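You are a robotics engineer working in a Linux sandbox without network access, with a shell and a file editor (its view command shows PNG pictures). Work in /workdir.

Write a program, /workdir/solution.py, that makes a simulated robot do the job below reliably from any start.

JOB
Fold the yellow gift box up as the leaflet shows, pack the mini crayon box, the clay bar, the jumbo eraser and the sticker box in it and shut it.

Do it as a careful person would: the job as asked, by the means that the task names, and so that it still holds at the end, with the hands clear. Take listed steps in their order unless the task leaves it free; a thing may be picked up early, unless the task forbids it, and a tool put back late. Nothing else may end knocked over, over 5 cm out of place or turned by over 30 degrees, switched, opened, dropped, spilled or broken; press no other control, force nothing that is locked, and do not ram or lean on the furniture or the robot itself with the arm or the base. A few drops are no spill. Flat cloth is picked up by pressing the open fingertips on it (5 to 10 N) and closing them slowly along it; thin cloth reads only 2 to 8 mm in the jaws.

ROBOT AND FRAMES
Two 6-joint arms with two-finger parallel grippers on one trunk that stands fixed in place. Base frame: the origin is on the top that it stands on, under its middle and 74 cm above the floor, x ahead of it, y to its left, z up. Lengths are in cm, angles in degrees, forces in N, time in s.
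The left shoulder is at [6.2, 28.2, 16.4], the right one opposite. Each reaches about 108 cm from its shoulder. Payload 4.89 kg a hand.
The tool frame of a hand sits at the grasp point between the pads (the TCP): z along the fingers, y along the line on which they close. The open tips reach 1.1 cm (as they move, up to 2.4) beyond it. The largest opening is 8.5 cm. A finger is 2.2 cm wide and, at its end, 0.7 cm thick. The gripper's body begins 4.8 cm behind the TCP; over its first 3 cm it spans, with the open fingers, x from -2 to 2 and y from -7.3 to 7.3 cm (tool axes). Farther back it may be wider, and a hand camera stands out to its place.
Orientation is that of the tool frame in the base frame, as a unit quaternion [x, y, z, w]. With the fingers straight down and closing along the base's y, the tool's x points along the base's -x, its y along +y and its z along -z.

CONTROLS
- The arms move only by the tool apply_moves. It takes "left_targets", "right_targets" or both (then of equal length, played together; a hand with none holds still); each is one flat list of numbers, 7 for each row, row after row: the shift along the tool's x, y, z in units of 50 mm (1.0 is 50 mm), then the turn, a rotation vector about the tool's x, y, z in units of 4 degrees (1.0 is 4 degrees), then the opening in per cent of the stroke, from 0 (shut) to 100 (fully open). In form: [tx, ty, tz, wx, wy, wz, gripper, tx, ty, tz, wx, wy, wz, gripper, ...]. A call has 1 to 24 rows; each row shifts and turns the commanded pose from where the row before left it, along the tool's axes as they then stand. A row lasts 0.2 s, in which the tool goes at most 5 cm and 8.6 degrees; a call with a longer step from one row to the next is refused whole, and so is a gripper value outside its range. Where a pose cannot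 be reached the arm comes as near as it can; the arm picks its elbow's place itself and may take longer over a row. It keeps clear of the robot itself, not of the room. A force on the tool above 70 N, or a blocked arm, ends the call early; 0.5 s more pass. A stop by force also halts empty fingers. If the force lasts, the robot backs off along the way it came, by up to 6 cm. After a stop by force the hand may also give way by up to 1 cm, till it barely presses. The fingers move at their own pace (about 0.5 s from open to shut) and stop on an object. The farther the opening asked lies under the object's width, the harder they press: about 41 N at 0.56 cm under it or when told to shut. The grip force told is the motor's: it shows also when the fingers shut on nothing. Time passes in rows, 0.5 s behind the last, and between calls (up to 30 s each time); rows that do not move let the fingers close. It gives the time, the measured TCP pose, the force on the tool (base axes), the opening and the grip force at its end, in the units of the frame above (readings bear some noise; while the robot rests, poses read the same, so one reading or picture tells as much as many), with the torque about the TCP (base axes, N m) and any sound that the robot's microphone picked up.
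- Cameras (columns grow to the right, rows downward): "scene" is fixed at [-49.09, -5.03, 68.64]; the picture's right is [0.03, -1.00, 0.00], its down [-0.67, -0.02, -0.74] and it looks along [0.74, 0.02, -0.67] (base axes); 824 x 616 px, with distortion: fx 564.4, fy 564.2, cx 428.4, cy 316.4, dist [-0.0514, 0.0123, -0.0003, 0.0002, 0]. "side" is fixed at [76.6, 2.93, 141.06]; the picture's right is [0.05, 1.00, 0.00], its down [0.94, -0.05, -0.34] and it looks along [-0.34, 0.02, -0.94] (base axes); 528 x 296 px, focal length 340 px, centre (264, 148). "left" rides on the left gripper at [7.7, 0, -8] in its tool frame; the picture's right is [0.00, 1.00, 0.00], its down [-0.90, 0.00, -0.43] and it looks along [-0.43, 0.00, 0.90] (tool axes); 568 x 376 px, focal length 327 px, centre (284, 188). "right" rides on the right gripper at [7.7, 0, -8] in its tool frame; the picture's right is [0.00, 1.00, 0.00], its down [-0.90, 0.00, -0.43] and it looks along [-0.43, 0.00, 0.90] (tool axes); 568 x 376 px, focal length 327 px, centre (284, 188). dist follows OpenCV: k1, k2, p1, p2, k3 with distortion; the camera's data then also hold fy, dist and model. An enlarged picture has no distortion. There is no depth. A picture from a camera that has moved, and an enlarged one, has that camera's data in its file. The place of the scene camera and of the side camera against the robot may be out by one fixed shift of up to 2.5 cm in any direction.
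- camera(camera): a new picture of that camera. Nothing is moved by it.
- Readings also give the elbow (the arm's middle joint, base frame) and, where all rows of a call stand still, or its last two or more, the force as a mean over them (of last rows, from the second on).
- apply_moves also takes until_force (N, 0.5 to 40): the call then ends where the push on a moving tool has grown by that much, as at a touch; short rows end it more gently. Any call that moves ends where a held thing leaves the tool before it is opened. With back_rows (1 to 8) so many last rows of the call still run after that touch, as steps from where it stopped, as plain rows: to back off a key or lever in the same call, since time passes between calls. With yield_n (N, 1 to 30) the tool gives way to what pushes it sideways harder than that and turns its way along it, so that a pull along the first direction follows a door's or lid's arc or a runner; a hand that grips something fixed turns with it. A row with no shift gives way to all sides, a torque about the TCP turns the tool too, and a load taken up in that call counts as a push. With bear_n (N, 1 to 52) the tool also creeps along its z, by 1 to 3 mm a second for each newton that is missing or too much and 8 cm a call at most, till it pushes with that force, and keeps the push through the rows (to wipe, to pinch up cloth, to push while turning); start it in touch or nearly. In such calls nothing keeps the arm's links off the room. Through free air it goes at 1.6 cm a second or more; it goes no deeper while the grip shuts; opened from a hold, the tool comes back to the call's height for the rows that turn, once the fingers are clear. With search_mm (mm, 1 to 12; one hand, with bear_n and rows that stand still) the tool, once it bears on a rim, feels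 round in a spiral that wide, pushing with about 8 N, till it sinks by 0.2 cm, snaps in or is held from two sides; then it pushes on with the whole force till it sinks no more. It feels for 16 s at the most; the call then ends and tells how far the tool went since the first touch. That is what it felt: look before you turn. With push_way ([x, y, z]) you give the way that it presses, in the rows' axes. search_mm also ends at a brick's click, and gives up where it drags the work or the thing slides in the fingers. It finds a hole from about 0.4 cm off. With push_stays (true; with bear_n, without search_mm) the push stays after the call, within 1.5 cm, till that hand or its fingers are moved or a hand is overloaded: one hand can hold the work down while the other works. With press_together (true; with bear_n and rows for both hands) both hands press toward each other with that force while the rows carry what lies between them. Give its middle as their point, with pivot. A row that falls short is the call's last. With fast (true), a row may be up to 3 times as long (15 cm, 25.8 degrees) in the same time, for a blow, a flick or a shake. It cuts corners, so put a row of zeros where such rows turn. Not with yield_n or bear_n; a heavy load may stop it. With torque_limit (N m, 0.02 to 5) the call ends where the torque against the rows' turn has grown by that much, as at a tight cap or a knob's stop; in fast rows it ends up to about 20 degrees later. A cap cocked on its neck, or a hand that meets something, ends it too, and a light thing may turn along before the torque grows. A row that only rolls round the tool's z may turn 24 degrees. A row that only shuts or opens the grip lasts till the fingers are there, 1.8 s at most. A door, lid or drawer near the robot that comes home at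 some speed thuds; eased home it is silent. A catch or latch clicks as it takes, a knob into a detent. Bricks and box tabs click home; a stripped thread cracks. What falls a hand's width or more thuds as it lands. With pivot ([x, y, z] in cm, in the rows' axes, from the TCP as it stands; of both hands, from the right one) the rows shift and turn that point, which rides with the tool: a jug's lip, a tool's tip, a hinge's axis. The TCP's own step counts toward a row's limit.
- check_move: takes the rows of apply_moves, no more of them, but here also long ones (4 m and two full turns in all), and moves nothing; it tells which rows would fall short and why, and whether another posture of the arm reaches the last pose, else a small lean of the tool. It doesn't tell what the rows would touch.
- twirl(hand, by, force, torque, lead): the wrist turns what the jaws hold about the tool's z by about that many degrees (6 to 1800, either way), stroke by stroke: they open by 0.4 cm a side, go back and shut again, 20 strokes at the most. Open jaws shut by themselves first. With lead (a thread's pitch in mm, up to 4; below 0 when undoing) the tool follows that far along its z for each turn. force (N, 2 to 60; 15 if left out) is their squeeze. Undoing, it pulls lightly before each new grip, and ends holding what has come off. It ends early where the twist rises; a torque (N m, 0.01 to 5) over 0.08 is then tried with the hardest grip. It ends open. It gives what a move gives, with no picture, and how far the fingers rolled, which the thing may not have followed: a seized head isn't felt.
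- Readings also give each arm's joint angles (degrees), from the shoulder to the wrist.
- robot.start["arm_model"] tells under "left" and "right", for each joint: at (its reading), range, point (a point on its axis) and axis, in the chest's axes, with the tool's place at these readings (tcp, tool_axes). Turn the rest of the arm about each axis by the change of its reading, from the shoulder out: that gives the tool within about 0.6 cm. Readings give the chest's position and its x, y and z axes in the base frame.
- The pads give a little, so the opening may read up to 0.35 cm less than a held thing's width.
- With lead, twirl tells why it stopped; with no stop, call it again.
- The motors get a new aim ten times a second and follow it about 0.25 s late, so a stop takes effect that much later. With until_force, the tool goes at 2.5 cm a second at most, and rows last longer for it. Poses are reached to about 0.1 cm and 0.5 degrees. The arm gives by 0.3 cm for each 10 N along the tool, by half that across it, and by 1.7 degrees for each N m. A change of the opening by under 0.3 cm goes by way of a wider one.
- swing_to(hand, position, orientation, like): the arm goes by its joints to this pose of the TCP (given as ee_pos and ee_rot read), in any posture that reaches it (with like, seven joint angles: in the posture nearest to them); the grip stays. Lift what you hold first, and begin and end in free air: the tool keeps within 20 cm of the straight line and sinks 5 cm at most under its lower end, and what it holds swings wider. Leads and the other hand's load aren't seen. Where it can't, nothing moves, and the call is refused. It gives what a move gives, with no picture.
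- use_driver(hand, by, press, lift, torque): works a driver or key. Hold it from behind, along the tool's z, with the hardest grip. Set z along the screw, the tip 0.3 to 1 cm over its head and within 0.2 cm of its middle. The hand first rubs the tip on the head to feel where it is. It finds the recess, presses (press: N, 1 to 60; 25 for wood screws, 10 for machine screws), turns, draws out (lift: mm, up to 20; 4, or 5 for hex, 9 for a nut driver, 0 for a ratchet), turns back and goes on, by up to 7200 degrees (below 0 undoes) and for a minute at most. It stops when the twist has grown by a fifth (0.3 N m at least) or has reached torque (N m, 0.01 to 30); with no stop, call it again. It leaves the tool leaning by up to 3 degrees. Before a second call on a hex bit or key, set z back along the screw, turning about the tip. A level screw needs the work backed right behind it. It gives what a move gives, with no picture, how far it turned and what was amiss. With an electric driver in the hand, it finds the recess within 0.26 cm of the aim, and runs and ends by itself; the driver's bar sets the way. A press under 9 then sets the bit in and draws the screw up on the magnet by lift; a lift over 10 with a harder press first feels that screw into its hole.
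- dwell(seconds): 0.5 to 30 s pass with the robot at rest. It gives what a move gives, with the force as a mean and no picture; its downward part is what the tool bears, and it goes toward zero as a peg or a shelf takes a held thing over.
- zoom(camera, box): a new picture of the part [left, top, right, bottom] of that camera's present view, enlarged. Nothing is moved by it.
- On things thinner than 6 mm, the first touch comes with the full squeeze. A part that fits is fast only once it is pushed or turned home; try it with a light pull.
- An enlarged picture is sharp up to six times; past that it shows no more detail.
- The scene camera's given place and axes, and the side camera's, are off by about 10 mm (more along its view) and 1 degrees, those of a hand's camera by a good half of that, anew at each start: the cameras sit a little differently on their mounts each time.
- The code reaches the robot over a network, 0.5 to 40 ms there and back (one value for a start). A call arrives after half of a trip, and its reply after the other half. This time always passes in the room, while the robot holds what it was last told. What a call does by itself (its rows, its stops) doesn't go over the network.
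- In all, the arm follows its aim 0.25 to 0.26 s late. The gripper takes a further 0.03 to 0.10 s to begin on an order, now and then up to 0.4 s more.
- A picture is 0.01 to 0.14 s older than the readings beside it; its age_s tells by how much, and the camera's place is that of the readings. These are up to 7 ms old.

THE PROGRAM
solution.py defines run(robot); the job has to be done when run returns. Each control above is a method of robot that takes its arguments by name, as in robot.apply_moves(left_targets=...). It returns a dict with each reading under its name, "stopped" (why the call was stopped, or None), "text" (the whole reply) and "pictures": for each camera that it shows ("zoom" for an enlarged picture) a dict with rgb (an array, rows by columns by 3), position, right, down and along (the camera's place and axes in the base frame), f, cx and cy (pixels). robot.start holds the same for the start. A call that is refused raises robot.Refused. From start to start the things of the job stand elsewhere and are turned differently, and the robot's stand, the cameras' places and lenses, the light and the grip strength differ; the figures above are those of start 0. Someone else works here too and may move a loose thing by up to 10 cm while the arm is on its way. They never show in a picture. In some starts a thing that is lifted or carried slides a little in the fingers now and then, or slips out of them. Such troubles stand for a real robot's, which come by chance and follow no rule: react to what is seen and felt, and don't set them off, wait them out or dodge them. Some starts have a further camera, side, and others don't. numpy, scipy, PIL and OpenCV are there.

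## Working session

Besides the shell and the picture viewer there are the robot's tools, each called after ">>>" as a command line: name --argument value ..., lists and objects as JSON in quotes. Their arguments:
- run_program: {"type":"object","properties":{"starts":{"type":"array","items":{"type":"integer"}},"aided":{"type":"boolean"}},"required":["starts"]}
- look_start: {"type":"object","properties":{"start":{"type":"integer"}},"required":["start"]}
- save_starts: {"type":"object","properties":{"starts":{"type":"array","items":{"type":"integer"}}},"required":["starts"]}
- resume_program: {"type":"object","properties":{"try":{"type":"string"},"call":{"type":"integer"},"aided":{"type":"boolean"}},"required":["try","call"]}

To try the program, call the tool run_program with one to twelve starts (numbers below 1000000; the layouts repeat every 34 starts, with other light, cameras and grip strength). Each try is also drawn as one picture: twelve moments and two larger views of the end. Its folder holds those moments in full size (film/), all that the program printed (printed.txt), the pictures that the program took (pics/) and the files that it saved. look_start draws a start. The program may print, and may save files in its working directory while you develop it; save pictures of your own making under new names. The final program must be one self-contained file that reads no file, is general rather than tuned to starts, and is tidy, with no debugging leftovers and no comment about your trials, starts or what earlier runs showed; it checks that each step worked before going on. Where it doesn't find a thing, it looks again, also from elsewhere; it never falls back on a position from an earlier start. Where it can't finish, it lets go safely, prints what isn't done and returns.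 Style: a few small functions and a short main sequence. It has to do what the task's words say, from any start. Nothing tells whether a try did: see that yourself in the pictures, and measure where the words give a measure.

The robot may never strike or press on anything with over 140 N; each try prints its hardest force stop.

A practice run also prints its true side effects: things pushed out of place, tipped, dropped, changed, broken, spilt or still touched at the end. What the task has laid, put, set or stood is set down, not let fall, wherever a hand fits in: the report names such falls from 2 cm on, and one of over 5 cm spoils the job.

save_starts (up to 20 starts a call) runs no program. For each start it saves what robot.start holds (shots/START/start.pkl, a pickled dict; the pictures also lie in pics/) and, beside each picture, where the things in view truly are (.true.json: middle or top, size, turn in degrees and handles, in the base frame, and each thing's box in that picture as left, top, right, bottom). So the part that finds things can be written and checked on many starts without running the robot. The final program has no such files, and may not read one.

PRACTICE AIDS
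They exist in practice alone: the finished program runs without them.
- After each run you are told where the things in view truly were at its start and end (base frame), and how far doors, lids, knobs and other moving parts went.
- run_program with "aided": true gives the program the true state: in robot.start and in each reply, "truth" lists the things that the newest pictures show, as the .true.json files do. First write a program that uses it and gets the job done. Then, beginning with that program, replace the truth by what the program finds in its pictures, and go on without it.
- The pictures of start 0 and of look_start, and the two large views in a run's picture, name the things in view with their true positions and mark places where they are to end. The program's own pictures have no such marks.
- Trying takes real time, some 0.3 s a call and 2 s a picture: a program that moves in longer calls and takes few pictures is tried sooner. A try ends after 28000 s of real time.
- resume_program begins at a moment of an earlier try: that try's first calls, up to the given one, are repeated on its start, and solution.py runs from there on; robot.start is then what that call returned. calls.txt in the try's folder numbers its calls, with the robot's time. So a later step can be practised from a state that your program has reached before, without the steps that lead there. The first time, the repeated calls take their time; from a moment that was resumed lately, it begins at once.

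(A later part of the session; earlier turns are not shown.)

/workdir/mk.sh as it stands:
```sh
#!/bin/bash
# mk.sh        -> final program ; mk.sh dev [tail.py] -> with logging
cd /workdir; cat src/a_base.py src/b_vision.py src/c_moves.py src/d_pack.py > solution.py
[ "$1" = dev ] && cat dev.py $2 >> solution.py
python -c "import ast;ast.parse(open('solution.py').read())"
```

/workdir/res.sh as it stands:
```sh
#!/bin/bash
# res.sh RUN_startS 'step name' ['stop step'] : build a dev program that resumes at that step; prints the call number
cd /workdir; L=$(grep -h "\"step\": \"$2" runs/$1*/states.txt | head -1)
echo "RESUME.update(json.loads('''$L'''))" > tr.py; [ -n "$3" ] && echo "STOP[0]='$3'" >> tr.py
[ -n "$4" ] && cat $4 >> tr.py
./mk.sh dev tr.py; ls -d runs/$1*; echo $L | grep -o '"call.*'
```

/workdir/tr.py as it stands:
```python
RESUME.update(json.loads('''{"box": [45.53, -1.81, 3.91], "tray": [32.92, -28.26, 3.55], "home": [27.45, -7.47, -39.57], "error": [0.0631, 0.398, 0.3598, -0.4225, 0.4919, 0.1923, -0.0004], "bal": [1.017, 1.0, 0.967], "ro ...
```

```bash
cd /workdir; ./res.sh 069_start29 'pack the mini crayon'
```

```text
runs/069_start29
"call": 357}
```

>>> resume_program --try "069_start29" --call 357 --aided false

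```text
start 29: the program ran to its end; ended at 939 s after 120 calls; force stops 0; side effects: none; picture: runs/081_start29/film.png
truly, at the start (base frame, cm): yellow gift box middle [8.0, 16.6, 0.2], turned 76.0 degrees; mini crayon box middle [26.3, -1.8, 1.3], turned -39.0 degrees; yellow gift box inside top [7.8, 16.7, 0.3], turned 76.0 degrees; clay bar middle [33.3, -7.5, 1.3], turned -39.0 degrees; jumbo eraser middle [21.4, -7.7, 1.2], turned -39.0 degrees; sticker box middle [28.4, -13.4, 1.3], turned -39.0 degrees; blue goods tray middle [27.5, -7.5, 0.6], turned -39.0 degrees
truly, at the end (base frame, cm): yellow gift box middle [13.1, 14.8, 0.2], turned 61.0 degrees; mini crayon box middle [11.6, 17.9, 1.2], turned -29.0 degrees; yellow gift box inside top [13.0, 14.9, 0.3], turned 61.0 degrees; clay bar middle [12.6, 10.1, 1.2], turned -119.0 degrees; jumbo eraser middle [7.7, 12.5, 1.1], turned -119.0 degrees; sticker box middle [17.1, 16.1, 1.2], turned -119.0 degrees; yellow gift box right front ear middle [21.9, 16.5, 2.6], turned to 89.6 degrees (shut 90.0, open 0.0); yellow gift box right side middle [17.3, 22.4, 2.6], turned to 89.9 degrees (shut 90.0, open 0.0); yellow gift box right lid wing middle [16.6, 22.2, 3.1], turned to 90.9 degrees (shut 90.0, open 0.0); yellow gift box wall top middle [19.1, 11.5, 4.9], turned to 91.2 degrees (shut 90.0, open 0.0); yellow gift box front wall middle [19.4, 11.3, 2.6], turned to 89.4 degrees (shut 90.0, open 0.0); yellow gift box inner wall middle [18.8, 11.7, 2.6], turned to 88.0 degrees (shut 90.0, open 0.0); yellow gift box lid flap middle [18.4, 11.9, 2.9], turned to 86.4 degrees (shut 90.0, open 0.0); yellow gift box lid middle [12.5, 15.1, 4.9], turned to 93.2 degrees (shut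 90.0, open 0.0); yellow gift box left front ear middle [16.3, 6.5, 2.6], turned to 89.6 degrees (shut 90.0, open 0.0); blue goods tray middle [27.5, -7.6, 0.6], turned -39.0 degrees
truly, parts that move: yellow gift box right front ear turns from 90 (shut) to 0 (open) degrees: -0 at the start, -60.3 to 142.9 on the way, 89.6 at the end; yellow gift box inner wall turns from 90 (shut) to 0 (open) degrees: 0 at the start, -2.8 to 111.2 on the way, 88 at the end; yellow gift box wall top turns from 90 (shut) to 0 (open) degrees: -0 at the start, -0 to 97.5 on the way, 91.2 at the end; yellow gift box front wall turns from 90 (shut) to 0 (open) degrees: -0 at the start, -0.1 to 90.6 on the way, 89.4 at the end; yellow gift box right side turns from 90 (shut) to 0 (open) degrees: 0 at the start, 0 to 155.2 on the way, 89.9 at the end; yellow gift box left front ear turns from 90 (shut) to 0 (open) degrees: -0 at the start, -40.9 to 141.4 on the way, 89.6 at the end; yellow gift box left side turns from 90 (shut) to 0 (open) degrees: 0 at the start, 0 to 149.8 on the way, 89.5 at the end; yellow gift box left back ear turns from 90 (shut) to 0 (open) degrees: 0 at the start, -40.8 to 151.8 on the way, 89.4 at the end
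The box is folded, packed and shut.
```

```bash
cd /workdir; cp solution_079.py solution.py; d=$(ls -d runs/*_start29 | tail -1); grep -v -e q1 -e None $d/log.txt | cut -c1-130; sed -n '/crayon/,/clay/p' $d/moves.txt | cut -c1-100
```

```text
* pack the mini crayon box @ 357 681s
 spot 360 mini crayon box [ 32.12 -25.93  94.86] 
 find 377 open box [45.56 -1.8   4.  ]   
 spot 380 mini crayon box [42.5  -0.02 93.58] 
* pack the clay bar @ 380 716s
 spot 383 clay bar [ 37.14 -24.18  93.01] 
 find 396 open box [45.6  -1.93  3.63]   
 spot 396 clay bar [47.82 -6.25  3.58] 
* pack the jumbo eraser @ 396 739s
 spot 399 jumbo eraser [ 28.65 -32.55  93.18] 
 find 412 open box [45.64 -2.03  3.6 ]   
 spot 412 jumbo eraser [42.2  -6.88  4.09] 
* pack the sticker box @ 412 761s
 spot 415 sticker box [ 37.67 -32.03  93.01] 
 find 428 open box [45.65 -1.96  3.55]   
 spot 428 sticker box [48.39  1.24  2.86] 
* shut the lid @ 428 788s
swing_lid @ 433 798s
  dwell 440 [0.0, -0.6, -0.4] [-0.1, 0.1, 17.4]
 find 448 shut box [45.57 -2.05  3.73]   
 sees [-0.1]  
* push the box aside @ 451 849s
 sees [-0.16 -0.14 -0.14 -0.14] HIDDEN 
* slide the tray back @ 461 868s
 find 464 tray [ 32.88 -28.26   3.6 ]   
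 find 476 tray [ 27.51  -7.59 -39.75]   
* pack the mini crayon box
358 t711 r 12 tip [ -9.43 -25.93  21.96] F [ 0.3 -0.5  0.3] gap 0.0 
361 t716 r 14 tip [-15.16 -23.    17.95] F [ 0.1 -0.5 -0.1] gap 6.77 
362 t718 r 9 tip [-15.08 -23.03   4.39] F [0.2 0.4 0. ] gap 6.77 
363 t719 r 3 tip [-15.04 -22.97   2.64] F [-0.1  0.   0.8] gap 6.77 stopped in row 3 (right hand): t
364 t721 r 4 tip [-15.19 -23.    17.04] F [0.3 0.7 1.1] gap 6.77 
365 t724 r 13 tip [-14.65 -23.1   18.29] F [-0.  -0.3  0.6] gap 8.26 
366 t726 r 9 tip [-14.68 -23.19   4.63] F [-0.5  0.   0.3] gap 8.26 
367 t728 r 3 tip [-14.77 -23.17   1.52] F [ 0.3 -0.3  0.5] gap 8.26 
368 t730 r 2 tip [-15.03 -23.18   0.89] F [-1.1  0.3  0. ] gap 5.99 
369 t731 r 3 tip [-15.11 -23.22   6.7 ] F [ 0.6 -0.1 -0.2] gap 5.99 
370 t732 r 4 tip [ -1.04 -15.06   7.  ] F [-1.4 -0.3 -0.6] gap 5.99 
371 t734 r 4 tip [-2.83  1.72  6.79] F [-0.6 -0.3  0. ] gap 5.99 
372 t737 r 13 tip [-2.85  1.87  0.78] F [-0.  -0.2  0.9] gap 5.99 stopped in row 13 (right hand): th
373 t738 r 2 tip [-2.74  1.87  1.04] F [-0.2  0.5  0.4] gap 7.0 
374 t739 r 4 tip [-2.71  1.68 16.96] F [0.1 0.5 0.3] gap 7.0 
375 t742 r 13 tip [ 0.   -7.68 26.79] F [ 0.2  0.5 -0.4] gap 0.01 
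378 t746 r 12 tip [ 5.06 -0.3  22.02] F [-0.2  0.3 -0.1] gap 0.01 
* pack the clay bar
```

```bash
cd /workdir && cmp solution.py solution_079.py && echo same && wc -l solution.py && python3 -c "import ast;ast.parse(open('solution.py').read());print('ok')" && grep -n -i -E "open\(|truth|pickle|\.json|imwrite|savez|start [0-9]|trial|debug" solution.py | head -20; ls | head -100
```

```text
same
1000 solution.py
ok
cmrows.pkl
col.py
d29.py
dev.py
dry.py
ed.py
fitcol.py
flo.py
kin.py
lay.py
leaf.py
lf.pkl
lf.py
lf2.py
lf3.py
lf4.py
lg.sh
lib.py
lib0.py
lib_aided.py
mk.sh
mont.py
moved.py
o1.py
o2.py
o3.py
o4.py
pics
pv.py
res.sh
runs
shots
sm.sh
solution.py
solution_077.py
solution_079.py
src
src_044
src_052
src_054
src_057
src_063
src_064
src_067
src_069
src_070
src_077
src_079
start0
survey.py
t1.py
t2.py
t3.py
t4.py
t_lock.py
t_q1.py
t_roll.py
t_settle.py
t_shut.py
t_side.py
tr.py
util.py
vt.py
where.py
```

```bash
cd /workdir && sed -n 1,40p solution.py && echo ... && sed -n 940,1000p solution.py && ls runs | tail -8
```

```text
"""Fold the flat gift box as its leaflet shows, pack the four goods and shut it.

Lengths are in cm and angles in degrees. In the box's own frame u points from the
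middle of the base panel to the front wall, v to the left of that and z up.
"""
import re
from collections import namedtuple
from contextlib import suppress
from functools import partial
from itertools import product

import cv2
import numpy as np
from scipy.optimize import least_squares
from scipy.spatial.transform import Rotation

UP = np.array([0.0, 0.0, 1.0])
STROKE = 8.5
GIVE = .03  # cm for each newton along the tool


class Trouble(Exception):
    """A step did not work."""


def need(condition, complaint):
    if not condition:
        raise Trouble(complaint)


# ---------------------------------------------------------------- geometry

def unit(angle):
    return np.array([np.cos(np.radians(angle)), np.sin(np.radians(angle)), 0.0])


def wrap(angle, middle=0.0, period=360.0):
    return (angle - middle + period / 2) % period - period / 2 + middle


...
    rig.left.follow([at(box, 7.4), at(Frame(*stops[4][:2], heading), 7.4), at(Frame(*stop[:2], heading), 7.4),
                     at(Frame(*stop[:2], heading), 12)], step=1.5)
    rig.clear_view()
    rig.eye.look(*home.origin[:2], 38, 15, 20)
    need(not rig.eye.sees_card(home, *np.c_[oblong(16, 13), np.zeros(4)]), 'the box is in the way of the tray')


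def return_tray(rig):
    slide_tray(rig, rig.tray_home)


# ---------------------------------------------------------------- the job

STEPS = [('find the tray', survey),
         ('slide the tray aside', partial(slide_tray, goal=PARKING)),
         ('lay out the flat box', place_blank),
         ('raise the right side wall', partial(fold_side, side=-1)),
         ('raise the left side wall', partial(fold_side, side=1)),
         ('fold in the front ears', fold_front_ears),
         ('raise the front wall', raise_front_wall),
         ('lock the inner wall', lock_inner_wall),
         ('fold in the back ears', fold_back_ears),
         ('crease the back wall', fold_back_wall),
         ('fold the right flap of the lid', partial(fold_lid_flap, side=-1)),
         ('fold the left flap of the lid', partial(fold_lid_flap, side=1)),
         ('fold the tuck', fold_tuck),
         ('tip the box back', tip_back),
         *[(f'pack the {good.name}', partial(pack, good=good)) for good in GOODS],
         ('shut the lid', shut),
         ('push the box aside', push_aside),
         ('slide the tray back', return_tray)]


def attempt(rig, name, step, errors):
    """Do a step. If it fails, let go, find the box anew and try again. Tells whether it worked."""
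    for _ in range(4):
        try:
            step(rig)
            return True
        except errors as error:
            print(f'Could not {name}: {error}.')
        for arm in (rig.left, rig.right):
            with suppress(*errors):
                arm.let_go()
        if rig.last_look:
            with suppress(*errors):
                rig.find_box(*rig.last_look)
    return False


def run(robot):
    rig, errors = Rig(robot), (Trouble, robot.Refused)
    for index, (name, step) in enumerate(STEPS):
        if not attempt(rig, name, step, errors):
            print('Not done: ' + ', '.join(left for left, _ in STEPS[index:]) + '.')
            break
    else:
        print('The box is folded, packed and shut.')
    for arm in (rig.left, rig.right):
        with suppress(*errors):
            arm.rest()
079_start161
079_start162
079_start164
079_start166
079_start168
079_start169
080_start10
081_start29
```

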